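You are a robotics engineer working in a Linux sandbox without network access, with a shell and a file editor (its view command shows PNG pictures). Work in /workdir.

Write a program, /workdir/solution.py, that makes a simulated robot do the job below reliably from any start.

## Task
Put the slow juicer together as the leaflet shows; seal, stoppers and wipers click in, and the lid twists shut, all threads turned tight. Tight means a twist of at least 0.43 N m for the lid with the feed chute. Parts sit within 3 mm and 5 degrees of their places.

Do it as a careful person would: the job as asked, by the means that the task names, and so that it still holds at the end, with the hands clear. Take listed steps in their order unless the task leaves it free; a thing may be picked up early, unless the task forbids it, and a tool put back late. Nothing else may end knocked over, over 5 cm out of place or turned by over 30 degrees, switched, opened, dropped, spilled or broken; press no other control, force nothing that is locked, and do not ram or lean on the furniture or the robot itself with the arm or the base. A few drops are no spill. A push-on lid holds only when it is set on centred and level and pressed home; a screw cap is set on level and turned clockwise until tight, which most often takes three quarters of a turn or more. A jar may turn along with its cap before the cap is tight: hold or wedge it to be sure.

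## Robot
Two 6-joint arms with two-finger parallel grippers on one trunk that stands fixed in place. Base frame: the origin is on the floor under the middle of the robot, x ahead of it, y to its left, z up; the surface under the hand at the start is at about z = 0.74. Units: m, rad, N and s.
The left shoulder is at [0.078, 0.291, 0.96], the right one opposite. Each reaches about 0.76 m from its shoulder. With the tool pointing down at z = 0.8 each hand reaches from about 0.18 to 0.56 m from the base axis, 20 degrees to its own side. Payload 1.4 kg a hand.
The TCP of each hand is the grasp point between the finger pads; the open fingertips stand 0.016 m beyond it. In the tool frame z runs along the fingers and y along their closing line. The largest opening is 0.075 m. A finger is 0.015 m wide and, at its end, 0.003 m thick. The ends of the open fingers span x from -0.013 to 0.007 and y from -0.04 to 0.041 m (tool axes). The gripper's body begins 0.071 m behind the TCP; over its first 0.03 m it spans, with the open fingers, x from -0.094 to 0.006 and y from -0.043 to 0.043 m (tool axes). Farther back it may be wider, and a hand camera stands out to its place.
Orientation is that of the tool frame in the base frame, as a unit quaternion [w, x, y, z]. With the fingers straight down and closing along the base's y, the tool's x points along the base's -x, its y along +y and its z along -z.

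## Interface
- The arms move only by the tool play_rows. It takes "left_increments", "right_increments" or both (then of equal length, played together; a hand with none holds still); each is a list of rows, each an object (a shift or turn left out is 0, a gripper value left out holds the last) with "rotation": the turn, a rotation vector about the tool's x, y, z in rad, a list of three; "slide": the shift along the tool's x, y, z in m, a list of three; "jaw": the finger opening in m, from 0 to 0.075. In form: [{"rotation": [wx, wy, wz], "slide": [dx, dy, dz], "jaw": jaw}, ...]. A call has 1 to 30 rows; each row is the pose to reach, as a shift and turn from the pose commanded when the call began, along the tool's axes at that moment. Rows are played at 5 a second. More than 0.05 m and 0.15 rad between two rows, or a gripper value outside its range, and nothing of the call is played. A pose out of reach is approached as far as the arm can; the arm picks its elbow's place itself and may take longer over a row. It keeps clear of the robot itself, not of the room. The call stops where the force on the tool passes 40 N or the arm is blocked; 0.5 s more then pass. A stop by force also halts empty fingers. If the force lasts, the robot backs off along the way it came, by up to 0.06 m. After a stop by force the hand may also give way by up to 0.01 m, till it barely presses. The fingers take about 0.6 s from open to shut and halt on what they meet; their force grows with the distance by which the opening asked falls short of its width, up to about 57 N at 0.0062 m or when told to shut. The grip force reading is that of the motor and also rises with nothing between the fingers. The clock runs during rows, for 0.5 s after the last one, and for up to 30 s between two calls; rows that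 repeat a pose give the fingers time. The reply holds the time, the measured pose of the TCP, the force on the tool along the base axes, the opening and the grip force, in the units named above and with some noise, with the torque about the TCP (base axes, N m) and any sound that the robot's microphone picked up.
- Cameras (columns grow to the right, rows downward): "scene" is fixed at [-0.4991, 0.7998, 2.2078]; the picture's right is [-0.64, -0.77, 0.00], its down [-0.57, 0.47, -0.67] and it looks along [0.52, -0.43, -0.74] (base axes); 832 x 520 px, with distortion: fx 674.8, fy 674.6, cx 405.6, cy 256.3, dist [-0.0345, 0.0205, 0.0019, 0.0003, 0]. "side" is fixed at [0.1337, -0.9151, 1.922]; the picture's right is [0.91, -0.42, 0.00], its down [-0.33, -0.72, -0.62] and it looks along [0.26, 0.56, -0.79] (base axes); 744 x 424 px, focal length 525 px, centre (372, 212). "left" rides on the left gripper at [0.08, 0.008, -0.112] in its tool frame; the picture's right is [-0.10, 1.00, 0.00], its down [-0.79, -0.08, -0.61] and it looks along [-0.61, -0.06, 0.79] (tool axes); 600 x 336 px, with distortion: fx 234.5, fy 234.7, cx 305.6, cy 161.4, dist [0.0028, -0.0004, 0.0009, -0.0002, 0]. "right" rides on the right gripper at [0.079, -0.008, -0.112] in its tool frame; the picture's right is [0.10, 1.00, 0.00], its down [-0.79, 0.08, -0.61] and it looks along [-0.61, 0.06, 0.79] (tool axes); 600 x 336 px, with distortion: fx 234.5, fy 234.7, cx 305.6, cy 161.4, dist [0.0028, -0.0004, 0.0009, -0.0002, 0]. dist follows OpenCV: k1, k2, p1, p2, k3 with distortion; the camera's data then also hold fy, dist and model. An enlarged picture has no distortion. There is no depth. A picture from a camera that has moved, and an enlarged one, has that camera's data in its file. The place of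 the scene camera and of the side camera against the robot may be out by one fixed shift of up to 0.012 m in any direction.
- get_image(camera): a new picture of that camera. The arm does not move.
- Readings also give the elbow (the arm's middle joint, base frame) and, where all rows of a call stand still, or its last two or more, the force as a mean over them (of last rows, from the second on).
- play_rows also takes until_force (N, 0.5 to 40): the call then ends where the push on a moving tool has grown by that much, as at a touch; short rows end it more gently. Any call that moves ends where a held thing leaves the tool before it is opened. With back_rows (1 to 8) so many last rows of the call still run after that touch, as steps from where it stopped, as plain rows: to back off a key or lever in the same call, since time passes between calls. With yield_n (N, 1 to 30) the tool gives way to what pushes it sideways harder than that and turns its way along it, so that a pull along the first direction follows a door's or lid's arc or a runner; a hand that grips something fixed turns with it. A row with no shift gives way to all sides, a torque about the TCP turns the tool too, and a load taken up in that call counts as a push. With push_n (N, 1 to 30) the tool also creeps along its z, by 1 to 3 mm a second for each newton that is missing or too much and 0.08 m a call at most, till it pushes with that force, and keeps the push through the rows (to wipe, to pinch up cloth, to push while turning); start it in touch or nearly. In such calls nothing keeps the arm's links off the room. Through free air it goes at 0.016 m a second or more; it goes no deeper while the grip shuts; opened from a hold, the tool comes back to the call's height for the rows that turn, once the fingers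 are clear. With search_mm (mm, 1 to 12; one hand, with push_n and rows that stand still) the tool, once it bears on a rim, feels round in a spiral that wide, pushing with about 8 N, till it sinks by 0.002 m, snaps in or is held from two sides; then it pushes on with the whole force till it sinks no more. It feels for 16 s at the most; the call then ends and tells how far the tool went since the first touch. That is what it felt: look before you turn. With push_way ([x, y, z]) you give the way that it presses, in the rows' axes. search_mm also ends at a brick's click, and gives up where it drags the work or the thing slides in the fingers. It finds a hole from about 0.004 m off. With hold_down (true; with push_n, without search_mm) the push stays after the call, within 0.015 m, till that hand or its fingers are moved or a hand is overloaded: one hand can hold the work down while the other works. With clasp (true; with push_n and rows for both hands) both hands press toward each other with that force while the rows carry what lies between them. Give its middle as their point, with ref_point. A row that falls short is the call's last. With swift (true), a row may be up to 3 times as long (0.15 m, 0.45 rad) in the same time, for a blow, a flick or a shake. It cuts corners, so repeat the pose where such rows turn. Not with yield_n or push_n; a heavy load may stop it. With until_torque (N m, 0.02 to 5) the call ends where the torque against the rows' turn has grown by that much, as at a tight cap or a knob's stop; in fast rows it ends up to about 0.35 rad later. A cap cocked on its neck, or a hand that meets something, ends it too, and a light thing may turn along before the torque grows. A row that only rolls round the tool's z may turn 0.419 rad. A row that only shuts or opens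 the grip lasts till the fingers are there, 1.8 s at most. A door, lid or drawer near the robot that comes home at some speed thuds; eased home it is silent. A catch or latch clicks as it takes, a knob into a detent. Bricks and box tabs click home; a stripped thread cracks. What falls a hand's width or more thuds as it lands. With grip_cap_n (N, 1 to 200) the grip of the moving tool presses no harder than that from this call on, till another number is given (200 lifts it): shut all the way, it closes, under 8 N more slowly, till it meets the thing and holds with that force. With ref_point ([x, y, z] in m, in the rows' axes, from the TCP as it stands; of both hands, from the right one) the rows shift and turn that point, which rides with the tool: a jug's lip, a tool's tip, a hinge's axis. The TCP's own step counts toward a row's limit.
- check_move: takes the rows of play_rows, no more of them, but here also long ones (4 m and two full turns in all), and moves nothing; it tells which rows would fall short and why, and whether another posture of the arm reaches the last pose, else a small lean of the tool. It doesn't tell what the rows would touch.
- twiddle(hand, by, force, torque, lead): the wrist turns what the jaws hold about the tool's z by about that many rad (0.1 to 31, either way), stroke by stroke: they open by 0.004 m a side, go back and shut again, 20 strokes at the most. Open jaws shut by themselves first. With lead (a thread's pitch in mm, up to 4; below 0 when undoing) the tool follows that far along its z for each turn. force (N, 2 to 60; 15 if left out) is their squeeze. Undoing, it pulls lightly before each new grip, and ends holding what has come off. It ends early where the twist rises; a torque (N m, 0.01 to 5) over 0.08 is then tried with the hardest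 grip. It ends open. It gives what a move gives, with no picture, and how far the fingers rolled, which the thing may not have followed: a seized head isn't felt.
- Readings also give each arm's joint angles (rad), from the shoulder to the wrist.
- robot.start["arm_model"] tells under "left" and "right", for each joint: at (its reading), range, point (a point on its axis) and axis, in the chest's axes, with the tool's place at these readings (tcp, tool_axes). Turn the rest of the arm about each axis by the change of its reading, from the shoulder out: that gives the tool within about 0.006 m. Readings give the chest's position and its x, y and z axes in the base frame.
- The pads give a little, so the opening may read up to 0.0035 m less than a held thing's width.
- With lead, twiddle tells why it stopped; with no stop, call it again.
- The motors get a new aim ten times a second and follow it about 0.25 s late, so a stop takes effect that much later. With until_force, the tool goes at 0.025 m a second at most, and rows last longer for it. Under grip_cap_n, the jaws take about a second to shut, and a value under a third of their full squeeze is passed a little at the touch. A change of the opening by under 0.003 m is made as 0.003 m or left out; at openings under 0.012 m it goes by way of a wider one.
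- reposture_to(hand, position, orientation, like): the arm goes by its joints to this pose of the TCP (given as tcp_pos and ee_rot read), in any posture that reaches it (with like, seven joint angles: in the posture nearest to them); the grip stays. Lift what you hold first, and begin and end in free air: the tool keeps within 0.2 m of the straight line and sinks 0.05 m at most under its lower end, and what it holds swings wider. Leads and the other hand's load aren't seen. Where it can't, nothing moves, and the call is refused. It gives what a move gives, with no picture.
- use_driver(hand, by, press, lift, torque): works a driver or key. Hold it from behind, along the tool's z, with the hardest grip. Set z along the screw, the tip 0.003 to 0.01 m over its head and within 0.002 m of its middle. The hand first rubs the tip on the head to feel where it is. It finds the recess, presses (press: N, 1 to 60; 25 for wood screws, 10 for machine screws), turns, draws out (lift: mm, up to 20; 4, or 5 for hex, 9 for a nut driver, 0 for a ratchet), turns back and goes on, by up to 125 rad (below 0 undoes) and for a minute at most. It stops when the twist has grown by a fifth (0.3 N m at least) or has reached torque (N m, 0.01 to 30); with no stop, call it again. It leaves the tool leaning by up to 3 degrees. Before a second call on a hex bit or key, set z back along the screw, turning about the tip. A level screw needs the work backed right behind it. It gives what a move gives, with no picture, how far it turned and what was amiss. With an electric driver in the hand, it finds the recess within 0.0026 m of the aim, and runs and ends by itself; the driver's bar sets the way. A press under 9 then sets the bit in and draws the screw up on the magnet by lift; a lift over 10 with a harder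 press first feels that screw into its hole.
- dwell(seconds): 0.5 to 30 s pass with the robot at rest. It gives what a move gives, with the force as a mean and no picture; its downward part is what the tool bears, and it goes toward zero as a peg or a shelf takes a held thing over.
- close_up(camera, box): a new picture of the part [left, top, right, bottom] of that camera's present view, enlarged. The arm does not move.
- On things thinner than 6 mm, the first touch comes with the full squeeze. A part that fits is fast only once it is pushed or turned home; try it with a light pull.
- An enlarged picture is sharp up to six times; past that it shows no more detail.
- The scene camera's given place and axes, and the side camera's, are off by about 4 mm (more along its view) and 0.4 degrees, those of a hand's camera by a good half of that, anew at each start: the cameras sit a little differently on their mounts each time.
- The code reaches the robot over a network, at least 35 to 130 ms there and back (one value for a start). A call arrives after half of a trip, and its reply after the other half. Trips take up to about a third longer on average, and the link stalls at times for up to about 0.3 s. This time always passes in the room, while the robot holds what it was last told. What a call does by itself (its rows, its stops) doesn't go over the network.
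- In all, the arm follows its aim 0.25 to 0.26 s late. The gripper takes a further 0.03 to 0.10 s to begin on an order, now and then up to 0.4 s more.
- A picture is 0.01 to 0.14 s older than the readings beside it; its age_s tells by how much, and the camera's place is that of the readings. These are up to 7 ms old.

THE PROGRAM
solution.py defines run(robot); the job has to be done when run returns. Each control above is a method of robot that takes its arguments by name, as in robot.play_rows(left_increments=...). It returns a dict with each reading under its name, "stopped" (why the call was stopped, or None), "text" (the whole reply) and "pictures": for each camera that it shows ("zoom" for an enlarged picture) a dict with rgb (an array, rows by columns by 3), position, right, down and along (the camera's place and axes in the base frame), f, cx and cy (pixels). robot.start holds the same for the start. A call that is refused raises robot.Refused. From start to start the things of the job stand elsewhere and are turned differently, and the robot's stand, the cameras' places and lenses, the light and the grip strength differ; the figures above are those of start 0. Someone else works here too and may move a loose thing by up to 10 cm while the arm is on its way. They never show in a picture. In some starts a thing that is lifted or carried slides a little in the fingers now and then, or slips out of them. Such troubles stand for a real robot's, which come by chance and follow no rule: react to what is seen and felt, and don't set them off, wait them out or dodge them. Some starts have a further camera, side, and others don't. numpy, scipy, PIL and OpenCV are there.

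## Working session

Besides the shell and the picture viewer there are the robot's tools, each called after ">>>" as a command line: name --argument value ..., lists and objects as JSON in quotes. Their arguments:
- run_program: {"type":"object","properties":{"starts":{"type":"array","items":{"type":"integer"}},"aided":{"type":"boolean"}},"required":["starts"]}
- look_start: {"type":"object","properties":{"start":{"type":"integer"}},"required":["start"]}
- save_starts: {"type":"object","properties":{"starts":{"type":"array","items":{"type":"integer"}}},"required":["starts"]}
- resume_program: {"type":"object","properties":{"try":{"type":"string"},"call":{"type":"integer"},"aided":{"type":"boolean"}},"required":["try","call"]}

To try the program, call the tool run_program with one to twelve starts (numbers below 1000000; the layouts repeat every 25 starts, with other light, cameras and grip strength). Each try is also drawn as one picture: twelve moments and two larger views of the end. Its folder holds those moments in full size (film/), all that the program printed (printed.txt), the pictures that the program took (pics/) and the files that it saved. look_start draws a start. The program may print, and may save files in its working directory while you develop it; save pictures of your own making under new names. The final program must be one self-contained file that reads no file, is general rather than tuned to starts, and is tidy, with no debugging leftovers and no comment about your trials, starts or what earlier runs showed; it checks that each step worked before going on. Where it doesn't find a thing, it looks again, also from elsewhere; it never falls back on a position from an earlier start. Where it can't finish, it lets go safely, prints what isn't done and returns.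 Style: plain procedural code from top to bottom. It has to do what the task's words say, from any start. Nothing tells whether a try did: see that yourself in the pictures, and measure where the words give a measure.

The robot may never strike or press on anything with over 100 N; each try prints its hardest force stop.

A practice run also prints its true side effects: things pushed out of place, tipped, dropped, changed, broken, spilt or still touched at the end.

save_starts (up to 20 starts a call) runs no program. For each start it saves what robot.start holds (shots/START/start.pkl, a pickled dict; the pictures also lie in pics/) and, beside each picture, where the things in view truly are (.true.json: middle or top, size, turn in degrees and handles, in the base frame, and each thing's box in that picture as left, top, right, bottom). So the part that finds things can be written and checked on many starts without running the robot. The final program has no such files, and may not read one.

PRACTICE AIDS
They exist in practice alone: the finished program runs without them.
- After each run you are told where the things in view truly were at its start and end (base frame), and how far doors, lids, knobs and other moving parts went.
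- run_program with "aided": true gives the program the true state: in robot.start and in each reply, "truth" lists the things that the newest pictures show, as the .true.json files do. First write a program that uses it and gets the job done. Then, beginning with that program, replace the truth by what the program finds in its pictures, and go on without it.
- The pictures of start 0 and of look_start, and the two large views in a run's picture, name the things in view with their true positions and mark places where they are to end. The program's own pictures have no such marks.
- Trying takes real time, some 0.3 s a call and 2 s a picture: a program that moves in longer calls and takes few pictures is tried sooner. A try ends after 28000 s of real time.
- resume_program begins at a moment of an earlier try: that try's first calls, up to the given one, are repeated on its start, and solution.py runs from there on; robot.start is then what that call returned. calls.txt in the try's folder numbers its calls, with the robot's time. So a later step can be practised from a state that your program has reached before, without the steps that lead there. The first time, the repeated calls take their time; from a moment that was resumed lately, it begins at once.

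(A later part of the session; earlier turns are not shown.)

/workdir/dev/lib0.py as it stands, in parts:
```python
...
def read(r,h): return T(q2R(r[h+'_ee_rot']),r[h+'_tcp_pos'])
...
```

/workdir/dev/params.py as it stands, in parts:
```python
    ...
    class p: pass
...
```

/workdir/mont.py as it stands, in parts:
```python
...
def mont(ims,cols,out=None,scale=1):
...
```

```bash
cd /workdir; cat dev/lib0.py; cat dev/params.py; cat dev/P.json
```

```text
import numpy as np, pickle, time, os, cv2
from scipy.spatial.transform import Rotation as Rot
np.set_printoptions(precision=4, suppress=True, linewidth=200)
def rv(v): return Rot.from_rotvec(v).as_matrix()
def lg(R): return Rot.from_matrix(R).as_rotvec()
def T(R=None,p=None):
    M=np.eye(4)
    if R is not None: M[:3,:3]=R
    if p is not None: M[:3,3]=p
    return M
def inv(M): return T(M[:3,:3].T,-M[:3,:3].T@M[:3,3])
def q2R(q): return Rot.from_quat([q[1],q[2],q[3],q[0]]).as_matrix()
def R2q(R):
    x,y,z,w=Rot.from_matrix(R).as_quat(); return [float(w),float(x),float(y),float(z)]
def Rz(a): return rv([0,0,a])
DOWN=np.diag([-1.,1,-1])
def tool(az,tilt,roll=0):
    return Rz(np.radians(az))@rv([0,-np.radians(tilt),0])@DOWN@Rz(np.radians(roll))
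def read(r,h): return T(q2R(r[h+'_ee_rot']),r[h+'_tcp_pos'])
class S: pass
LOG=[]
def init(robot):
    S.robot=robot; S.last=robot.start
    S.cmd={h:read(robot.start,h) for h in('left','right')}
    LOG.append(('start',None,robot.start))
def call(name,**kw):
    t=time.time()
    r=getattr(S.robot,name)(**kw)
    if 'left_tcp_pos' in r or 'right_tcp_pos' in r: S.last=r
    r['wall']=time.time()-t
    r['cmd']={h:S.cmd[h].copy() for h in S.cmd}
    LOG.append((name,kw,r)); return r
def rows_to(h,G,step=0.04,astep=0.12,jaw=None):
    D=inv(S.cmd[h])@G; w=lg(D[:3,:3]); d=D[:3,3]
    n=max(1,int(np.ceil(max(np.linalg.norm(d)/step,np.linalg.norm(w)/astep))))
    rows=[{'slide':(d*k/n).tolist(),'rotation':(w*k/n).tolist()} for k in range(1,n+1)]
    if jaw is not None:
        for r in rows: r['jaw']=jaw
    return rows
def move(h,G,step=0.04,astep=0.12,jaw=None,hold=0,**kw):
    while True:
        rows=rows_to(h,G,step,astep,jaw); more=len(rows)>30-hold
        rows=rows[:30-hold]
        if not more: rows=rows+[rows[-1]]*hold
        S.cmd[h]=S.cmd[h]@T(rv(rows[-1]['rotation']),rows[-1]['slide'])
        r=call('play_rows',**{h+'_increments':rows},**kw)
        if r['stopped']:
            print('STOP',r['stopped']); S.cmd[h]=read(r,h); return r
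        if not more: return r
def err(h,G=None):
    G=S.cmd[h] if G is None else G
    M=read(S.last,h); return np.r_[(M[:3,3]-G[:3,3])*1000,np.degrees(lg(M[:3,:3]@G[:3,:3].T))].round(1)
def snap(cam,box=None):
    if box is None: return call('get_image',camera=cam)['pictures'][cam]
    return call('close_up',camera=cam,box=[int(b) for b in box])['pictures']['zoom']
def dump(): pickle.dump(LOG,open('log.pkl','wb'))
def things(r=None):
    return {t['name']:t for t in (r or S.robot.start)['truth']}
def mosaic(cam,box,z=6):
    p0=S.robot.start['pictures'][cam]; H,W=p0['rgb'].shape[:2]
    w,h=int(np.ceil(W/z)),int(np.ceil(H/z)); tiles=[]
    for y in range(box[1],box[3],h-6):
        for x in range(box[0],box[2],w-6):
            x=min(x,W-w); y=min(y,H-h)
            tiles.append(snap(cam,[x,y,x+w,y+h]))
    f=tiles[0]['f']; cx=max(t['cx']*f/t['f'] for t in tiles); cy=max(t['cy']*f/t['f'] for t in tiles)
    Wd=int(max(cx+(t['rgb'].shape[1]-t['cx'])*f/t['f'] for t in tiles)); Hd=int(max(cy+(t['rgb'].shape[0]-t['cy'])*f/t['f'] for t in tiles))
    out=np.zeros((Hd,Wd,3),np.uint8)
    for t in tiles:
        s=f/t['f']; A=np.array([[s,0,cx-s*t['cx']],[0,s,cy-s*t['cy']]])
        m=cv2.warpAffine(np.ones(t['rgb'].shape[:2],np.uint8)*255,A,(Wd,Hd))==255
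        out[m]=cv2.warpAffine(t['rgb'],A,(Wd,Hd),flags=cv2.INTER_CUBIC,borderMode=cv2.BORDER_REPLICATE)[m]
    p=dict(tiles[0]); p.update(rgb=out,cx=cx,cy=cy); return p
SH={'left':np.array([0.06,0.3,0.96]),'right':np.array([0.06,-0.3,0.96])}
LO=np.array([-2.5,-1.5359,0.26,-1.5359,-1.5359,-2.0595]); HI=np.array([2.5,2.0595,3.054,1.5359,1.5359,2.0595])
def Ry(a): return rv([0,a,0])
def Rx(a): return rv([a,0,0])
def fk(h,q):
    R1=Rz(q[0]); p=SH[h]+R1@[0.02,0,0]
    R2=R1@Ry(q[1]); e=p+R2@[0,0,0.264]
    R3=R2@Ry(q[2]); w=e+R3@[-0.06,0,0.245]
    R4=R3@Ry(q[3]); c=w+R4@[0,0,0.0739]
    R=R4@Rx(q[4])@Rz(q[5])
    return T(R,c+R@[0.044,0,0.1664])
def ik(h,G):
    R=G[:3,:3]; c=G[:3,3]-R@[0.044,0,0.1664]-SH[h]
    a=np.arctan2(c[1],c[0]); L=Rz(-a)@R
    q5=-np.arcsin(np.clip(L[1,2],-1,1)); s=np.arctan2(L[0,2],L[2,2])%(2*np.pi)
    M=(Ry(s)@Rx(q5)).T@L; q6=np.arctan2(M[1,0],M[0,0])
    u=np.hypot(c[0],c[1])-0.02-0.0739*np.sin(s); v=c[2]-0.0739*np.cos(s)
    l2=np.hypot(0.06,0.245); k=(u*u+v*v-0.264**2-l2**2)/(2*0.264*l2)
    if abs(k)>1: return None
    b=np.arccos(k); q2=np.arctan2(u,v)-np.arctan2(l2*np.sin(b),0.264+l2*np.cos(b)); q3=b+np.arctan2(0.06,0.245)
    return np.array([a,q2,q3,s-q2-q3,q5,q6])
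def ok(h,G,m=0.03):
    q=ik(h,G); return q is not None and np.all(q>LO+m) and np.all(q<HI-m)
def qread(r,h):
    q=np.array(r[h+'_joint angles']); s=-1 if h=='left' else 1
    return np.array([s*q[0],q[1],q[3],q[4],s*(q[5]-np.pi/2),s*q[6]])
def azim(h,p): return np.degrees(np.arctan2(p[1]-SH[h][1],p[0]-SH[h][0]))
def show(h,tag=''):
    r=S.last; print(tag,'t',r['t'],'p',r[h+'_tcp_pos'],'err',err(h),'F',r[h+'_ft_force'],'M',r[h+'_moment'],'jaw',r[h+'_opening'],r[h+'_gripper_force'],r['stopped'] or '',[ (k,v) for k,v in r.items() if not k.startswith(('left_','right_','chest')) and k not in('t','text','truth','pictures','wall','cmd','stopped') and 'joints allow' not in k] or '')
def jaw(h,w,n=1,**kw): return call('play_rows',**{h+'_increments':[{'jaw':w}]*n},**kw)
def proj(p,X):
    X=np.asarray(X,float)-p['position']; z=X@p['along']
    return np.stack([p['cx']+p['f']*(X@p['right'])/z,p['cy']+p['f']*(X@p['down'])/z],-1)
def zoom_at(cam,X,z=6):
    p0=S.robot.start['pictures'][cam]; H,W=p0['rgb'].shape[:2]
    if cam in SH:
        C=inv(read(S.robot.start,cam)); M=read(S.last,cam)@C
        p0=dict(p0); p0['position']=M[:3,:3]@p0['position']+M[:3,3]
        for k in('right','down','along'): p0[k]=M[:3,:3]@p0[k]
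    u,v=proj(p0,X); w,h=int(np.ceil(W/z)),int(np.ceil(H/z))
    x=int(np.clip(u-w/2,0,W-w)); y=int(np.clip(v-h/2,0,H-h))
    return snap(cam,[x,y,x+w,y+h])
def mount(h):
    p=S.robot.start['pictures'][h]
    return inv(read(S.robot.start,h))@T(np.array([p['right'],p['down'],p['along']]).T,p['position'])
def view_pose(h,X,d,tilt,daz=0,up=18):
    C=mount(h); R=tool(azim(h,X)+daz,tilt); Rc=R@C[:3,:3]
    ray=Rc@[0,-np.sin(np.radians(up)),np.cos(np.radians(up))]
    return T(R,np.array(X)-d*ray-R@C[:3,3])
def hop(h,G,z=0.96):
    A=S.cmd[h].copy(); B=G.copy(); A[2,3]=max(A[2,3],z); B[2,3]=max(B[2,3],z)
    for P in (A,B):
        if P[2,3]>(S.cmd[h] if P is A else G)[2,3]+1e-4 and ok(h,P): move(h,P)
    return move(h,G)
def ray(p,u,v): return p['along']+p['right']*(u-p['cx'])/p['f']+p['down']*(v-p['cy'])/p['f']
def on_z(p,u,v,z):
    d=ray(p,u,v); return p['position']+d*(z-p['position'][2])/d[2]
def play(paths,**kw):
    n=max(len(p) for p in paths.values()); args={}
    for h,p in paths.items():
        p=list(p)+[p[-1]]*(n-len(p)); I=inv(S.cmd[h])
        args[h+'_increments']=[{'slide':(I@G)[:3,3].tolist(),'rotation':lg((I@G)[:3,:3]).tolist()} for G in p]; S.cmd[h]=p[-1]
    r=call('play_rows',**args,**kw)
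    for h in paths:
        if r['stopped'] or h+' hand out of reach' in r['text']:
            print('SHORT/STOP',r['stopped'],[v for k,v in r.items() if 'reach' in k]); S.cmd[h]=read(r,h)
    return r
def jpath(h,G):
    a,b=ik(h,S.cmd[h]),ik(h,G)
    for n in range(1,60):
        P=[fk(h,a+(b-a)*k/n) for k in range(n+1)]
        if all(np.linalg.norm(p[:3,3]-q[:3,3])<0.045 and np.linalg.norm(lg(p[:3,:3].T@q[:3,:3]))<0.14 for p,q in zip(P,P[1:])): return P[1:]
def qe(h): return np.degrees(ik(h,read(S.last,h))-ik(h,S.cmd[h])).round(2)
# parametric models; P holds the numbers
P=dict(
cup_r=38,cup_ri=35.5,cup_h=105,
bk_r=38,bk_ri=35.5,bk_h=95,bk_f=3,
sv_r=41,sv_ri=31,sv_h=29,sv_z=22,sv_rb=25,sv_rt=32,
au_rb=29,au_r=34,au_z=33,au_k=8.5,au_kz=38,au_h=50,au_kt=6.5,
fn_c=26,fn_cz=13,fn_r=46.5,fn_ri=43,fn_h=36,fn_so=24,fn_si=18.5,fn_sz=15,
pu_r=18,pu_fz=66,pu_fr=23.5,pu_ft=70,pu_n=9,pu_kz=84,pu_k=14,pu_h=98,
ld_r=69,ld_z=13,ld_c=22.5,ld_ci=19.5,ld_h=70,
dr_fr=58,dr_fz=6,dr_px=93,dr_r=65,dr_ri=61,dr_h=76,dr_f=14,dr_hole=16,dr_lug=75,dr_lw=7,dr_l0=8,dr_l1=48,dr_e=121,dr_w=11,dr_s0=14,dr_s1=27,dr_sx=93,dr_sz=42,dr_pr=13,dr_pi=10.3,dr_jr=11,dr_ji=8,
fr_r=59,fr_ri=40,fr_z=4,fr_to=50.5,fr_ti=48.5,fr_t0=41,fr_h=45,fr_p0=48.5,fr_p1=58,fr_pw=9,fr_q0=48,fr_q1=53,fr_qw=4,
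st_r=47.5,st_ri=43.5,st_h=58,st_z=51,st_rt=45,st_rb=36,st_hole=23,st_f=3,
ps_r=15,ps_z=12,ps_s=10,js_r=12.5,js_z=12,js_s=7.5,sp_h=26,
se_r=21,se_z=14,se_s=16,se_i=6.8,se_h=25,
wi_x=2.5,wi_y=6,wi_h=54,
br_r=6,br_z=93,br_h=125,br_w=6,br_b=-5,br_f=4,
ba_x=175,ba_y=70,ba_t=8,ba_rb=66,ba_rt=62,ba_z=141,ba_ro=63,ba_ri=58.5,ba_h=149,ba_f=141,ba_sh=5.5,ba_cx=128,ba_co=43,ba_ci=40,ba_cz=12,ba_hx=78,ba_hy=-52,ba_ho=10,ba_hi=7,ba_hz=35,ba_f0=66,ba_f1=76,ba_fi=7,ba_fo=13,ba_fz=170,ba_fb=105,ba_fm=140,
)
def build(P,only=None):
    class p: pass
    p=type('p',(),P); D={}
    def tube(ro,ri,z0,z1,at=(0,0),m=(1,1,1,1)): return lathe((ro,z0,m[0]),(ro,z1,m[1]),(ri,z1,m[2]),(ri,z0,m[3]),at=at)
    D['cup']=lambda:model([lathe((0,0,0),(p.cup_r,0,0),(p.cup_r,p.cup_h,1),(p.cup_ri,p.cup_h,1),(p.cup_ri,3,-1),(0,3,0))],3)
    D['beaker']=lambda:model([lathe((0,0,0),(p.bk_r,0,1),(p.bk_r,p.bk_h,1),(p.bk_ri,p.bk_h,1),(p.bk_ri,p.bk_f,-1),(0,p.bk_f,0))],3,clear=True)
    D['sieve']=lambda:model([lathe((0,0,0),(p.sv_rb,0,0),(p.sv_rt,p.sv_z,-1),(p.sv_r,p.sv_z,1),(p.sv_r,p.sv_h,1),(p.sv_ri,p.sv_h,1),(p.sv_ri,p.sv_z,1),(p.sv_rb-1,2,-1),(0,2,0))],3)
    D['auger']=lambda:model([lathe((0,0,0),(p.au_rb,0,0),(p.au_r,p.au_z-3,0),(p.au_r-2,p.au_z,0),(p.au_k,p.au_kz,1),(p.au_k,p.au_h-2,0),(p.au_kt,p.au_h,1),(0,p.au_h,0))],2.5)
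    D['funnel']=lambda:model([lathe((p.fn_c,0,0),(p.fn_c,p.fn_cz,-1),(p.fn_r,p.fn_h,1),(p.fn_ri,p.fn_h,1),(p.fn_so,p.fn_sz,1),(p.fn_si,p.fn_sz,1),(p.fn_si,p.fn_sz-3,0),(p.fn_c-2.7,p.fn_sz-3,-1),(p.fn_c-2.7,0,0))],3)
    D['pusher']=lambda:model([lathe((0,0,0),(p.pu_r-1.5,0,0),(p.pu_r,1.5,0),(p.pu_r,p.pu_fz,-1),(p.pu_fr,p.pu_fz,0),(p.pu_fr,p.pu_ft,1),(p.pu_n,p.pu_ft,-1),(p.pu_n,p.pu_kz,-1),(p.pu_k-3,p.pu_kz,0),(p.pu_k,p.pu_kz+3,0),(p.pu_k,p.pu_h-3,0),(p.pu_k-3,p.pu_h,0),(0,p.pu_h,0))],2.5)
    D['lid']=lambda:model([lathe((p.ld_r,0,0),(p.ld_r,p.ld_z,1),(p.ld_c,p.ld_z,1),(p.ld_c,p.ld_h,1),(p.ld_ci,p.ld_h,1),(p.ld_ci,p.ld_z-3,-1),(p.ld_r-3,p.ld_z-3,-1),(p.ld_r-3,0,-1))],3.5,clear=True)
    D['drum']=lambda:model([lathe((p.dr_hole,0,-1),(p.dr_fr,0,0),(p.dr_fr,p.dr_fz,-1),(p.dr_r,p.dr_fz,0),(p.dr_r,p.dr_h,1),(p.dr_ri,p.dr_h,1),(p.dr_ri,p.dr_f,-1),(p.dr_hole,p.dr_f,1)),
        block((-p.dr_lw,p.dr_lw),(p.dr_r,p.dr_lug),(p.dr_l0,p.dr_l1),0),
        block((p.dr_r,p.dr_e),(-p.dr_w,p.dr_w),(p.dr_s0,p.dr_s1),0),block((-p.dr_r,-p.dr_e),(-p.dr_w,p.dr_w),(p.dr_s0,p.dr_s1),0),
        tube(p.dr_pr,p.dr_pi,p.dr_s1,p.dr_sz,(p.dr_px,0),(-1,1,1,-1)),tube(p.dr_jr,p.dr_ji,p.dr_s1,p.dr_sz,(-p.dr_sx,0),(-1,1,1,-1))],3.5,clear=True)
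    D['frame']=lambda:model([tube(p.fr_r,p.fr_ri,0,p.fr_z),tube(p.fr_to,p.fr_ti,p.fr_t0,p.fr_h,m=(0,0,0,0))]+[b for s in(-1,1) for b in(block((s*p.fr_p0,s*p.fr_p1),(-p.fr_pw,p.fr_pw),(p.fr_z,p.fr_h)),block((-p.fr_qw,p.fr_qw),(s*p.fr_q0,s*p.fr_q1),(p.fr_z,p.fr_t0),0))],3)
    D['strainer']=lambda:model([lathe((p.st_rb,0,0),(p.st_rt,p.st_z,-1),(p.st_r,p.st_z,1),(p.st_r,p.st_h,1),(p.st_ri,p.st_h,1),(p.st_ri,p.st_z,-1),(p.st_rb-1,p.st_f,-1),(p.st_hole,p.st_f,0),(p.st_hole,0,0))],3)
    def plug(s,z,r,h,i=0,c=1): return lathe((i,0,0),(s-1,0,0),(s,1,0),(s,z,-1),(r,z,0),(r,h-c,0),(r-c,h,0),(i,h,1))
    D['pulp stopper']=lambda:model([plug(p.ps_s,p.ps_z,p.ps_r,p.sp_h)],1.5)
    D['juice stopper']=lambda:model([plug(p.js_s,p.js_z,p.js_r,p.sp_h)],1.5)
    D['seal']=lambda:model([plug(p.se_s,p.se_z,p.se_r,p.se_h,p.se_i,1.5)],2)
    D['wiper 1']=D['wiper 2']=lambda:model([block((-p.wi_x,p.wi_x),(-p.wi_y,p.wi_y),(0,p.wi_h),0)],1.5)
    D['brush']=lambda:model([lathe((0,0,0),(p.br_r-1,0,0),(p.br_r,1,0),(p.br_r,p.br_z,-1),(0,p.br_z,0)),block((p.br_b,p.br_f),(-p.br_w,p.br_w),(p.br_z,p.br_h),0),block((p.br_f,14),(-5,5),(p.br_z+2,p.br_h-1),-1)],2.5)
    D['base']=lambda:model([block((-p.ba_x,p.ba_x),(-p.ba_y,p.ba_y),(0,p.ba_t),0),
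        lathe((0,p.ba_t,0),(p.ba_rb,p.ba_t,1),(p.ba_rt,p.ba_z,-1),(p.ba_ro,p.ba_z,1),(p.ba_ro,p.ba_h,1),(p.ba_ri,p.ba_h,1),(p.ba_ri,p.ba_f,-1),(p.ba_sh,p.ba_f,-1),(p.ba_sh,175,0),(0,175,0)),
        tube(p.ba_co,p.ba_ci,p.ba_t,p.ba_cz,(p.ba_cx,0),(-1,1,1,-1)),tube(p.ba_co,p.ba_ci,p.ba_t,p.ba_cz,(-p.ba_cx,0),(-1,1,1,-1)),tube(p.ba_ho,p.ba_hi,p.ba_t,p.ba_hz,(p.ba_hx,p.ba_hy),(-1,1,1,-1)),
        block((p.ba_fi,p.ba_fo),(p.ba_f0,p.ba_f1),(p.ba_fm,p.ba_fz),0),block((-p.ba_fi,-p.ba_fo),(p.ba_f0,p.ba_f1),(p.ba_fm,p.ba_fz),0),block((-p.ba_fo,p.ba_fo),(p.ba_f0,p.ba_f1),(p.ba_fb,p.ba_fm),0)],4)
    return {n:f() for n,f in D.items() if only is None or n==only}
{"cup_r": 37.77650993903908, "cup_ri": 35.251945659765745, "cup_h": 104.3159381014458, "bk_r": 38.00374316877055, "bk_ri": 35.42428247777356, "bk_h": 93.98196185834456, "bk_f": 3.0, "sv_r": 41.02089688094843, "sv_ri": 30.942982150971474, "sv_h": 28.475658855142953, "sv_z": 19.562586260177792, "sv_rb": 26.25432851642733, "sv_rt": 31.770035779338254, "au_rb": 29.61228202128643, "au_r": 35.33317771405374, "au_z": 30.28687391308075, "au_k": 7.837542379866325, "au_kz": 34.42197422404372, "au_h": 48.64489531959387, "au_kt": 7.995635151584863, "fn_c": 26.77628184176681, "fn_cz": 14.936118156550588, "fn_r": 46.48999953362226, "fn_ri": 42.96557375587058, "fn_h": 36.26066536443886, "fn_so": 24.47385764037752, "fn_si": 18.9257669624944, "fn_sz": 15.172945210622292, "pu_r": 18.039831380879285, "pu_fz": 61.629319745220826, "pu_fr": 23.470429187910124, "pu_ft": 65.50952192925199, "pu_n": 8.897742899146902, "pu_kz": 82.16478586591734, "pu_k": 13.804939013351339, "pu_h": 97.98845130152912, "ld_r": 69.73466050645598, "ld_z": 7.490575442313379, "ld_c": 21.61361550713176, "ld_ci": 20.583766486353667, "ld_h": 66.88540518211839, "dr_fr": 59.36305326722609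, "dr_fz": 9.873056518013989, "dr_px": 93.87896189169582, "dr_r": 64.0674841603041, "dr_ri": 59.990323828640186, "dr_h": 75.65563431028004, "dr_f": 14.517555898833313, "dr_hole": 16.88285364249405, "dr_lug": 75.96814921297336, "dr_lw": 5.779234295543349, "dr_l0": 11.795221708688366, "dr_l1": 49.42225359577535, "dr_e": 119.54771888569671, "dr_w": 10.569955197198489, "dr_s0": 13.913457135516477, "dr_s1": 30.560827702738898, "dr_sx": 93.50465334948142, "dr_sz": 44.73511158035746, "dr_pr": 11.816915002787907, "dr_pi": 9.715331969524394, "dr_jr": 10.448541953481186, "dr_ji": 7.966996881031872, "fr_r": 58.91927310097464, "fr_ri": 38.779964839816856, "fr_z": 4.599439167589797, "fr_to": 49.48220408533478, "fr_ti": 48.85165196143092, "fr_t0": 38.96496972578332, "fr_h": 44.268882622199484, "fr_p0": 48.411891216541804, "fr_p1": 58.3637451192934, "fr_pw": 9.29070873797062, "fr_q0": 48.37648302538467, "fr_q1": 52.04111256170321, "fr_qw": 4.594202570335688, "st_r": 47.3539514126755, "st_ri": 43.366189331628085, "st_h": 56.630023689964005, "st_z": 48.75683437624015, "st_rt": 47.12784057194637, "st_rb": 36.039385900729236, "st_hole": 21.8035113446061, "st_f": 3.953676599403544, "ps_r": 14.785498092620271, "ps_z": 12.392682787321826, "ps_s": 9.6346278688703, "js_r": 12.348929123228896, "js_z": 12.4344448030257, "js_s": 7.321066109118699, "sp_h": 25.233376128865604, "se_r": 20.938874782548314, "se_z": 14.735582859357066, "se_s": 16.23810604025334, "se_i": 7.0627685798969395, "se_h": 24.844975555062, "wi_x": 2.024438989780873, "wi_y": 5.663617848160846, "wi_h": 53.41787171866953, "br_r": 5.941558485857745, "br_z": 90.577519171574, "br_h": 124.41222639112867, "br_w": 5.3548081259925375, "br_b": -4.359133410722025, "br_f": 4.738256710498504, "ba_x": 174.03020842912798, "ba_y": 69.9223293294059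, "ba_t": 9.10136672262301, "ba_rb": 65.68765863622373, "ba_rt": 62.2532374625138, "ba_z": 140.83640437830883, "ba_ro": 62.095727841916286, "ba_ri": 57.727968103797515, "ba_h": 150.90867862569502, "ba_f": 140.9999999999589, "ba_sh": 5.684202018939193, "ba_cx": 127.87282884090303, "ba_co": 43.53335637799134, "ba_ci": 40.93294131992867, "ba_cz": 12.75128709568315, "ba_hx": 77.15641635513971, "ba_hy": -51.83471670514779, "ba_ho": 8.061321995220903, "ba_hi": 7.600899880226573, "ba_hz": 37.989744928295856, "ba_f0": 66.48420241991971, "ba_f1": 76.46320769544643, "ba_fi": 6.982375995329432, "ba_fo": 12.605400612996217, "ba_fz": 166.62187292788076, "ba_fb": 102.48817725731656, "ba_fm": 141.87827776407775}
```

```bash
cd /workdir; cat dev/env.py dev/shape.py dev/e1.py dev/prof.py dev/showv.py; cat tools_truth.py; cat mont.py
```

```text
import pickle,sys,time,json,os
sys.path.insert(0,'/workdir')
from mont import mont
for f in('00_head','10_solids','30_fit'): exec(open(f'/workdir/src/{f}.py').read())
np.set_printoptions(precision=3, suppress=True, linewidth=200)
exec(open('/workdir/dev/params.py').read())
if os.path.exists('/workdir/dev/P.json'): P.update(json.load(open('/workdir/dev/P.json')))
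PARTS=build(P); PIXEL_ORIGIN=0.0
NAMES={'juicer motor base':'base','juice beaker':'beaker','foam sieve':'sieve','pulp cup':'cup','cleaning brush':'brush','juicing drum':'drum','wiper frame':'frame','steel strainer':'strainer','auger':'auger','feed funnel':'funnel','food pusher':'pusher','shaft seal':'seal','juice stopper':'juice stopper','pulp stopper':'pulp stopper','lid':'lid'}
def campose(p):
    R=np.array([p['right'],p['down'],p['along']]).T; u,s,v=np.linalg.svd(R); return pose(u@v,p['position'])
def truth_poses(tr):
    out={}; w=0
    for t in tr:
        n=NAMES.get(t['name'])
        if n is None: w+=1; n=f'wiper {w}'
        c=np.array(t['centre']); R=turn(Z*t['yaw']*DEG); mid=np.array([0,0,t['size'][2]/2])
        if n=='brush': R=R@np.array([[0,-1,0],[0,0,-1],[1,0,0.]]); mid=np.array([0.004,0,0.0625])
        if n=='base': mid[1]=0.003
        if n=='drum': mid[1]=0.005
        if n=='lid': mid[2]=0.032
        out[n]=pose(R,c-R@mid)
    return out
def draw(shot,names,crop=True,size=450,label=''):
    im=shot['rgb'][...,::-1].copy(); pts=[]
    for n in names:
        s=scan(shot,n,0.002)
        if s: pts.append((s['pixels'],match(s,0)[3]))
    if not pts: return np.zeros((size,size,3),np.uint8)
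    a=np.vstack([p for p,w in pts]); c=(a.min(0)+a.max(0))/2; r=(a.max(0)-a.min(0)).max()/2*1.12+6
    if not crop: c=shot['size']/2; r=c.max()
    k=size/(2*r); A=np.array([[k,0,size/2-k*c[0]],[0,k,size/2-k*c[1]]]); im=cv2.warpAffine(im,A,(size,size),flags=cv2.INTER_CUBIC)
    for p,w in pts:
        for q,x in zip(p@A[:,:2].T+A[:,2],w): cv2.circle(im,(int(q[0]*16),int(q[1]*16)),17,(255,255,0) if x>0.3 else (0,0,255),-1,cv2.LINE_AA,4)
    cv2.putText(im,label,(4,14),0,0.5,(255,0,255),2); return im
exec(open('/workdir/dev/env.py').read())
from scipy.spatial import cKDTree
PRE={'cup':'cup_','beaker':'bk_','sieve':'sv_','auger':'au_','funnel':'fn_','pusher':'pu_','lid':'ld_','drum':'dr_','frame':'fr_','strainer':'st_','pulp stopper':('ps_','sp_'),'juice stopper':('js_','sp_'),'seal':'se_','wiper 1':'wi_','wiper 2':'wi_','brush':'br_','base':'ba_','finger':'fi_'}
def shape_step(scenes,width,P0,sig,keys,quiet=True):
    """scenes: dict(place,views,free,anchor). One joint Gauss-Newton step on the shape numbers."""
    pert={}
    for n in PARTS:
        for k in keys:
            if k.startswith(PRE.get(n,'#')): pert[n,k]=build({**P,k:P[k]+0.003},n)[n]
    H=np.diag([1/sig.get(k,2.0)**2 for k in keys]); g=-H@np.array([P[k]-P0[k] for k in keys]); sup=[]
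    for sc in scenes:
        PLACE.clear(); PLACE.update(sc['place']); free=sc['free']
        s_,_=fit(sc['views'],free,(width,),sc['anchor']); sc['place']=dict(PLACE); sc['sup']=s_
        m=6*len(free); A=np.zeros((m+len(keys),)*2); b=np.zeros(len(A))
        for i,n in enumerate(free): A[6*i:6*i+6,6*i:6*i+6]=np.linalg.inv(free[n])
        b[:m]=-A[:m,:m]@np.concatenate([departure(n,sc['anchor'][n]) for n in free])
        for sh,n in sc['views']:
            s=scan(sh,n,(3*width+1)*MM)
            if not s: continue
            w,miss,wt,su=match(s,width*MM); sup.append(su.mean()); J=np.zeros((len(w),len(A))); J[:,:m]=pixel_slopes(s,w,free)
            eye=apply(inverse(where(n)),where(sh['camera'])[:3,3]); uv=project(sh,w)[0]
            for j,k in enumerate(keys):
                if (n,k) in pert:
                    q=outline(pert[n,k],eye)[0]; d,i=cKDTree(q).query(s['points'])
                    J[:,m+j]=((project(sh,apply(where(n),q[i]))[0]-uv)*s['normals']).sum(1)/0.003*(d<1e-5)
            W=J.T*wt/s['noise']**2; A+=W@J; b+=W@miss
        K=np.linalg.solve(A[:m,:m],A[:m,m:]).T
        H+=A[m:,m:]-K@A[:m,m:]; g+=b[m:]-K@b[:m]
    st=np.linalg.solve(H,g)*1.5
    for k,x in zip(keys,st): P[k]=float(P[k]+np.clip(x,-1,1))
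    PARTS.update(build(P)); return np.mean(sup),dict(zip(keys,np.sqrt(np.diag(np.linalg.inv(H)))))
def scene_from(truth,pics):
    """pics: (camera node, picture, part names)"""
    PLACE.clear(); PLACE.update(truth_poses(truth)); free={}; views=[]; shots=[]
    for t in truth:
        if t['tilt'] and 'brush' not in t['name']: PLACE.pop(NAMES.get(t['name'],''),None)
    for n in PLACE: free[n]=spread([0.5,0.5,0.3],[0.3,0.3,1]) if n!='lid' else spread([6,6,0.2],[0.2,0.2,1])
    if 'lid' in PLACE: PLACE['lid'][2,3]=MAT
    for n in PLACE:
        if n!='brush': PLACE[n][2,3]=MAT if PLACE[n][2,3]>0.744 else TABLE
    anchor=dict(PLACE); parts=list(PLACE)
    for cam,p,names in pics:
        sh=make_shot(p,cam); shots.append(sh)
        if cam not in PLACE:
            anchor[cam]=PLACE[cam]=campose(p); free[cam]=spread(10,0.6) if cam in('scene','side') else spread(8,4)
        sh['names']=[n for n in (names or parts) if n in parts]
    return dict(place=dict(PLACE),views=[(sh,n) for sh in shots for n in sh['names']],free=free,anchor=anchor,shots=shots)
def report(keys,sd):
    last=''
    for k in keys:
        if k[:2]!=last: print(); last=k[:2]
        print(f'{k}={P[k]:.2f}'+('?' if sd[k]>0.35 else ''),end=' ')
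    print()
def run(robot):
    init(robot); out={'start':robot.start,'fixed':[],'hand':[]}
    seen={}
    def note(r):
        for t in r['truth']: seen[(t['name'],tuple(t['centre']))]=t
    note(robot.start)
    def both(x,y,z,az,tilt,roll=0):
        P={h:jpath(h,T(tool(s*az,tilt,s*roll),[x,s*y,z])) for h,s in(('left',1),('right',-1))}
        return play({h:p+[p[-1]]*3 for h,p in P.items()})
    def strip(r): return {k:v for k,v in r.items() if k not in('pictures','truth','text')}
    def fixed(tag):
        for c in('scene','side'):
            if c not in robot.start['pictures']: continue
            p=robot.start['pictures'][c]; H,W=p['rgb'].shape[:2]
            uv=proj(p,[[x,y,z] for x in(0.19,0.85) for y in(-0.68,0.62) for z in(0.74,0.86)])
            b=[int(max(0,uv[:,0].min())),int(max(0,uv[:,1].min())),int(min(W,uv[:,0].max())),int(min(H,uv[:,1].max()))]
            z=max(1.0,min(3,1.0/(p['f']/np.linalg.norm(p['position']-[0.45,0,0.76])/1000)))
            out['fixed'].append((tag,c,mosaic(c,b,z),strip(S.last))); note(LOG[-1][2])
    for k,ps in enumerate([(0.27,0.36,0.98,0,-8),(0.47,0.40,0.97,10,14),(0.30,0.15,1.02,-35,10),(0.44,0.17,1.0,25,25),(0.40,0.52,0.97,-35,22),(0.27,0.45,1.04,5,25)]):
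        both(*ps); r=call('dwell',seconds=0.5)
        for h in SH:
            out['hand'].append((k,h,[snap(h,b) for b in([10,0,310,168],[290,0,590,168],[150,100,450,268])],strip(r))); note(LOG[-1][2])
        if k==2: fixed('in')
    both(0.10,0.56,1.0,80,0); fixed('out')
    out['truth']=list(seen.values()); out['zoom']=[]
    for t in out['truth']:
        for c in('scene','side'):
            if c in robot.start['pictures'] and t['size'][0]>0.04: out['zoom'].append((t,c,zoom_at(c,t['centre'],6 if t['size'][0]<0.3 else 3.5)))
    pickle.dump(out,open('survey.pkl','wb'))
exec(open('/workdir/dev/lib0.py').read())
import sys; sys.path.insert(0,'/workdir')
from mont import mont
def plane(p,O,U,V,ur,vr,s,step=10,label=''):
    us=np.arange(ur[0],ur[1],1/s); vs=np.arange(vr[1],vr[0],-1/s)
    X=O+us[None,:,None]*U/1000+vs[:,None,None]*V/1000
    uv=proj(p,X).astype(np.float32)
    im=cv2.remap(np.ascontiguousarray(p['rgb'][...,::-1]),uv[...,0],uv[...,1],cv2.INTER_CUBIC); ov=im.copy()
    for u in range(int(np.ceil(ur[0]/step))*step,int(ur[1]),step):
        x=int((u-ur[0])*s); cv2.line(ov,(x,0),(x,im.shape[0]),(255,255,0),1); cv2.putText(im,str(u),(x-8,im.shape[0]-4),0,0.35,(0,0,255),1); cv2.putText(ov,str(u),(x-8,im.shape[0]-4),0,0.35,(0,0,255),1)
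    for v in range(int(np.ceil(vr[0]/step))*step,int(vr[1]),step):
        y=int((vr[1]-v)*s); cv2.line(ov,(0,y),(im.shape[1],y),(255,255,0),1)
        for i in(im,ov): cv2.putText(i,str(v),(0,y+4),0,0.35,(0,0,255),1)
    im=cv2.addWeighted(im,0.75,ov,0.25,0); cv2.putText(im,label,(30,14),0,0.5,(255,0,255),1); return im
def profile(p,O,ur,vr,s,step=10,label=''):
    O=np.array(O,float); d=O-p['position']; U=np.array([d[1],-d[0],0]); U/=np.linalg.norm(U)
    return plane(p,O,U,np.array([0,0,1.]),ur,vr,s,step,label+' el%.0f'%np.degrees(np.arcsin(-d[2]/np.linalg.norm(d))))
import pickle,sys,cv2
sys.path.insert(0,'/workdir')
from mont import mont
st,V=pickle.load(open(sys.argv[1],'rb'))
ims=[]
for i,(t,c,p,r) in enumerate(V):
    if any(n in t['name'] for n in sys.argv[4:]):
        im=p['rgb'][...,::-1].copy()
        if r is not None: im=im[::-1,::-1].copy()
        else:
            h,w=im.shape[:2]; im=im[h//2-168:h//2+168,w//2-300:w//2+300].copy()
        im=im[:,70:530].copy()
        cv2.putText(im,f'{i} {c}',(5,18),0,0.6,(0,255,255),2); ims.append(im)
mont(ims,int(sys.argv[2]),'/workdir/v/a.png',float(sys.argv[3]))
import json,glob,collections,sys
def truth(s):
    d={}
    for cam in ['scene','side','left','right']:
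        try: t=json.load(open(f'shots/{s}/pics/000_{cam}.true.json'))['things']
        except FileNotFoundError: continue
        for x in t:
            d[(x['name'],tuple(x['centre']))]=x
    return list(d.values())
if __name__=='__main__':
    by=collections.defaultdict(list)
    for s in range(20):
        for x in truth(s): by[x['name']].append((s,x))
    for n,l in by.items():
        print(n, l[0][1]['size'], set(tuple(x['size']) for s,x in l))
        print('   '+' | '.join(f"{s}:{x['centre'][0]:.3f},{x['centre'][1]:.3f},{x['centre'][2]:.3f} {x['yaw']:.0f}"+(f" T{x['tilt']}" if x['tilt'] else '') for s,x in l))
import sys,cv2,numpy as np
def mont(ims,cols,out=None,scale=1):
    ims=[cv2.resize(i,None,fx=scale,fy=scale,interpolation=cv2.INTER_AREA if scale<1 else cv2.INTER_CUBIC) if scale!=1 else i for i in ims]
    h=max(i.shape[0] for i in ims); w=max(i.shape[1] for i in ims)
    rows=(len(ims)+cols-1)//cols
    M=np.zeros((rows*h,cols*w,3),np.uint8)
    for k,i in enumerate(ims):
        if i.ndim==2: i=cv2.cvtColor(i,cv2.COLOR_GRAY2BGR)
        M[k//cols*h:k//cols*h+i.shape[0],k%cols*w:k%cols*w+i.shape[1]]=i
    if out: cv2.imwrite(out,M)
    return M
if __name__=='__main__':
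    out,cols,scale=sys.argv[1],int(sys.argv[2]),float(sys.argv[3])
    ims=[]
    for f in sys.argv[4:]:
        i=cv2.imread(f); cv2.putText(i,f[-28:],(5,18),0,0.6,(0,255,255),2); ims.append(i)
    mont(ims,cols,out,scale)
```

View /workdir/v/leaf.png

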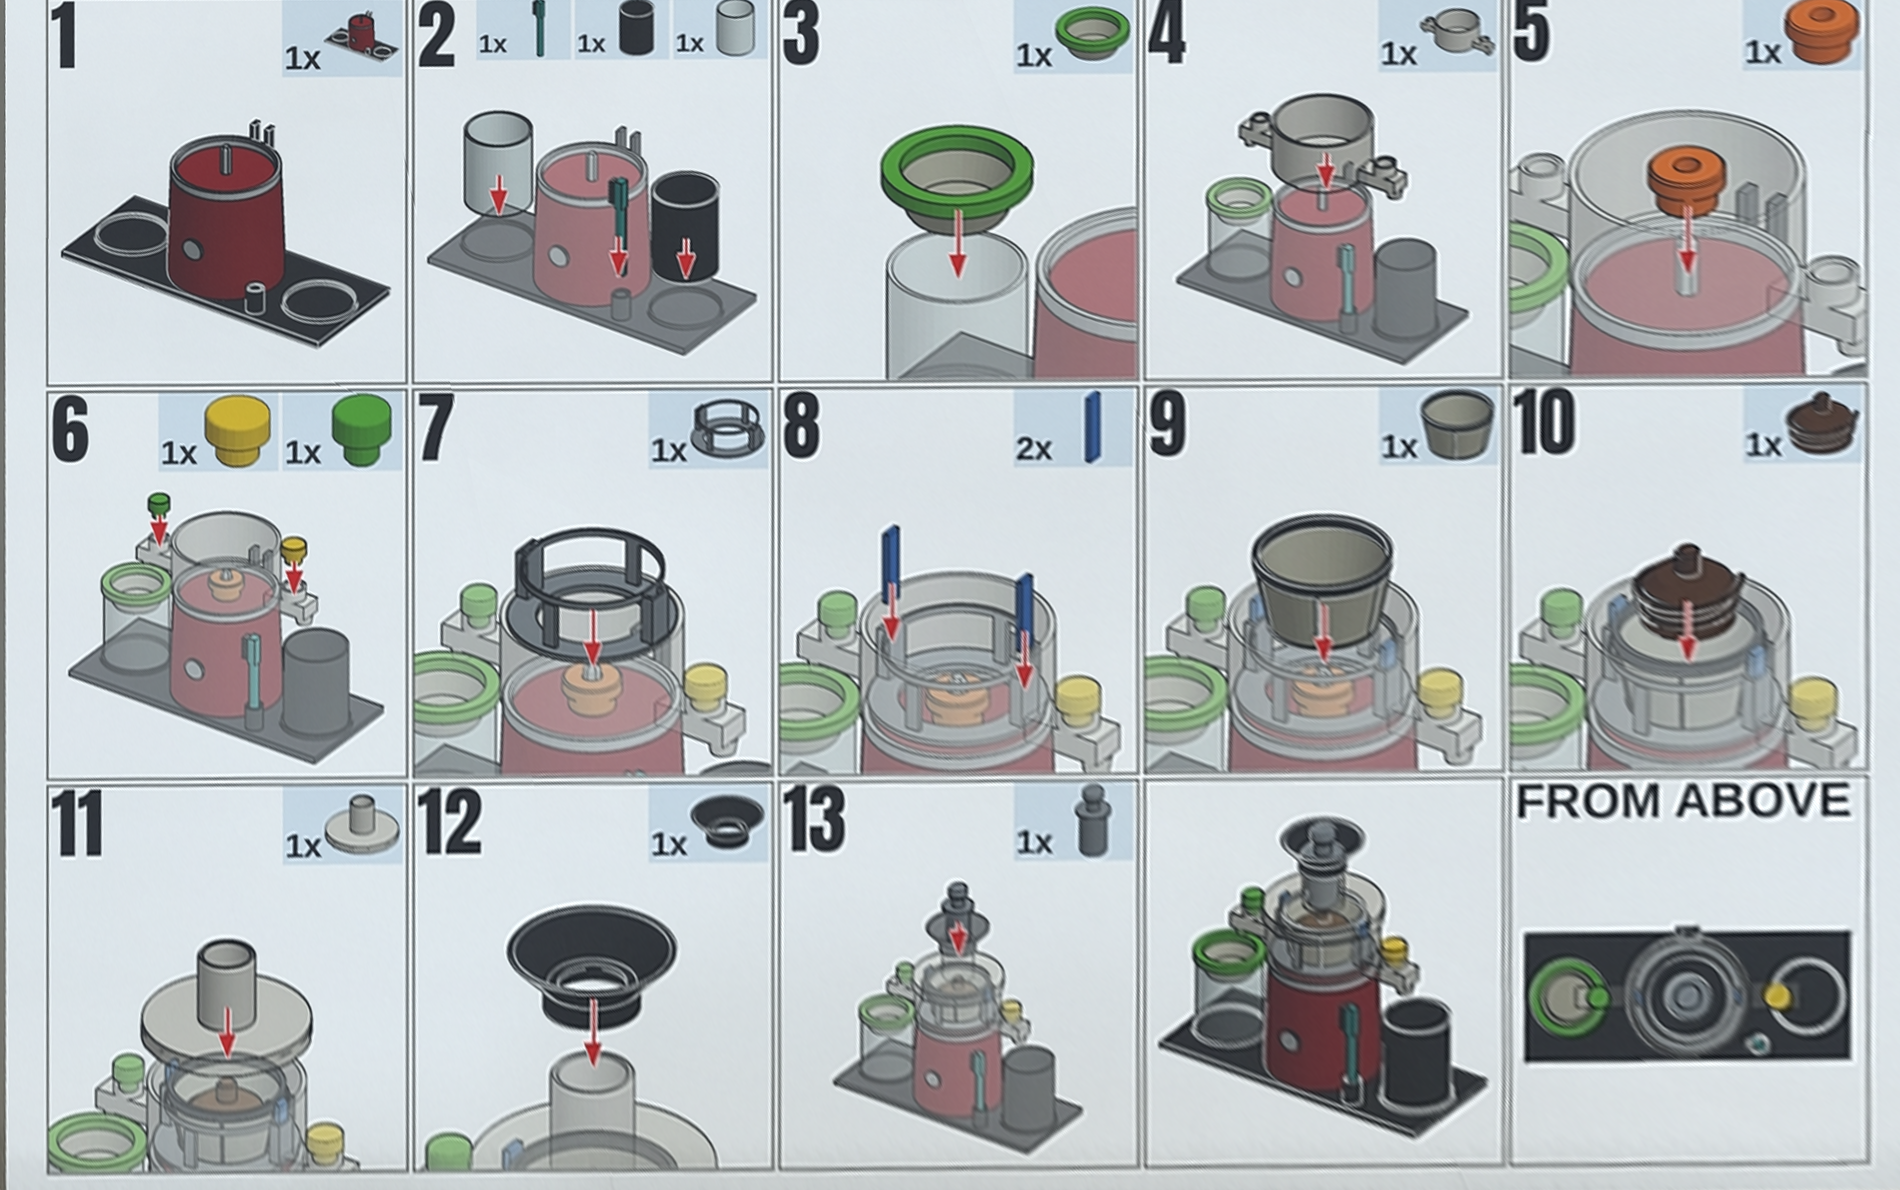

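View /workdir/start0/pics/000_side.png

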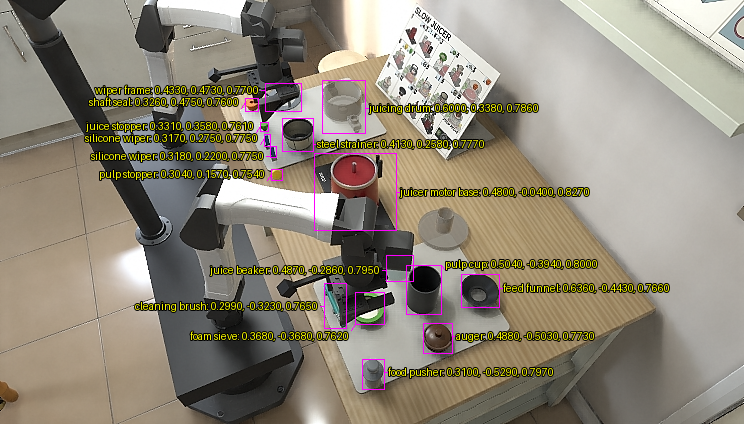

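```bash
cd /workdir; df -h . | tail -1; du -sh runs; cat > /tmp/a.py <<'E'
exec(open('/workdir/dev/env.py').read())
d=pickle.load(open('runs/009_start7/survey.pkl','rb'))
ims=[]
for k,h,zs,r in d['hand']:
    if k in(0,2,3):
        ims+= [z['rgb'][::-1,::-1,::-1] for z in zs[::-1]]
mont(ims,3,'v/a.png',0.8)
print({k:v for k,v in d['hand'][0][2][0].items() if k!='rgb'})
print(d['hand'][0][3])
print([(t,c,p['rgb'].shape) for t,c,p,r in d['fixed']])
E
python3 /tmp/a.py
```

```text
/dev/vda        252G  2.8G   79G   4% /
868M	runs
{'position': array([0.21 , 0.368, 1.101]), 'right': array([ 0.094,  0.995, -0.019]), 'down': array([ 0.866, -0.072,  0.496]), 'along': array([ 0.492, -0.063, -0.868]), 'f': 463.4, 'cx': 586.5, 'cy': 318.7, 'age_s': 0.083}
{'stopped': None, 't': 3.3, 'left_tcp_pos': [0.2727, 0.3599, 0.9795], 'left_ee_rot': [-0.071, -0.001, 0.997, -0.003], 'left_ft_force': [2.6, 0.3, 0.4], 'left_mean force': [2.29, 0.26, 0.49], 'left_moment': [0.01, 0.0, 0.01], 'left_opening': 0.075, 'left_gripper_force': 0.0, 'left_joint angles': [-0.215, 0.094, 0.0, 1.763, 1.424, 1.595, -0.209], 'left_elbow': [0.1039, 0.31, 1.2231], 'right_tcp_pos': [0.2693, -0.3597, 0.979], 'right_ee_rot': [-0.073, -0.001, 0.997, 0.006], 'right_ft_force': [2.4, -0.9, 1.0], 'right_mean force': [2.78, -1.07, 1.44], 'right_moment': [0.07, 0.03, 0.05], 'right_opening': 0.075, 'right_gripper_force': 0.1, 'right_joint angles': [-0.218, 0.086, 0.0, 1.777, 1.424, 1.59, -0.22], 'right_elbow': [0.1019, -0.3091, 1.223], 'chest position': [0.0, -0.0001, 0.9601], 'chest axes': [[1.0, 0.0, 0.0], [0.0, 1.0, 0.0], [0.0, 0.0, 1.0]], 'wall': 0.48147106170654297, 'cmd': {'left': array([[-0.99 , -0.   , -0.139,  0.27 ],
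       [ 0.   ,  1.   ,  0.   ,  0.36 ],
       [ 0.139,  0.   , -0.99 ,  0.98 ],
       [ 0.   ,  0.   ,  0.   ,  1.   ]]), 'right': array([[-0.99 ,  0.   , -0.139,  0.27 ],
       [-0.   ,  1.   , -0.   , -0.36 ],
       [ 0.139, -0.   , -0.99 ,  0.98 ],
       [ 0.   ,  0.   ,  0.   ,  1.   ]])}}
[('in', 'scene', (1274, 1643, 3)), ('in', 'side', (1149, 1466, 3)), ('out', 'scene', (1274, 1643, 3)), ('out', 'side', (1149, 1466, 3))]
```

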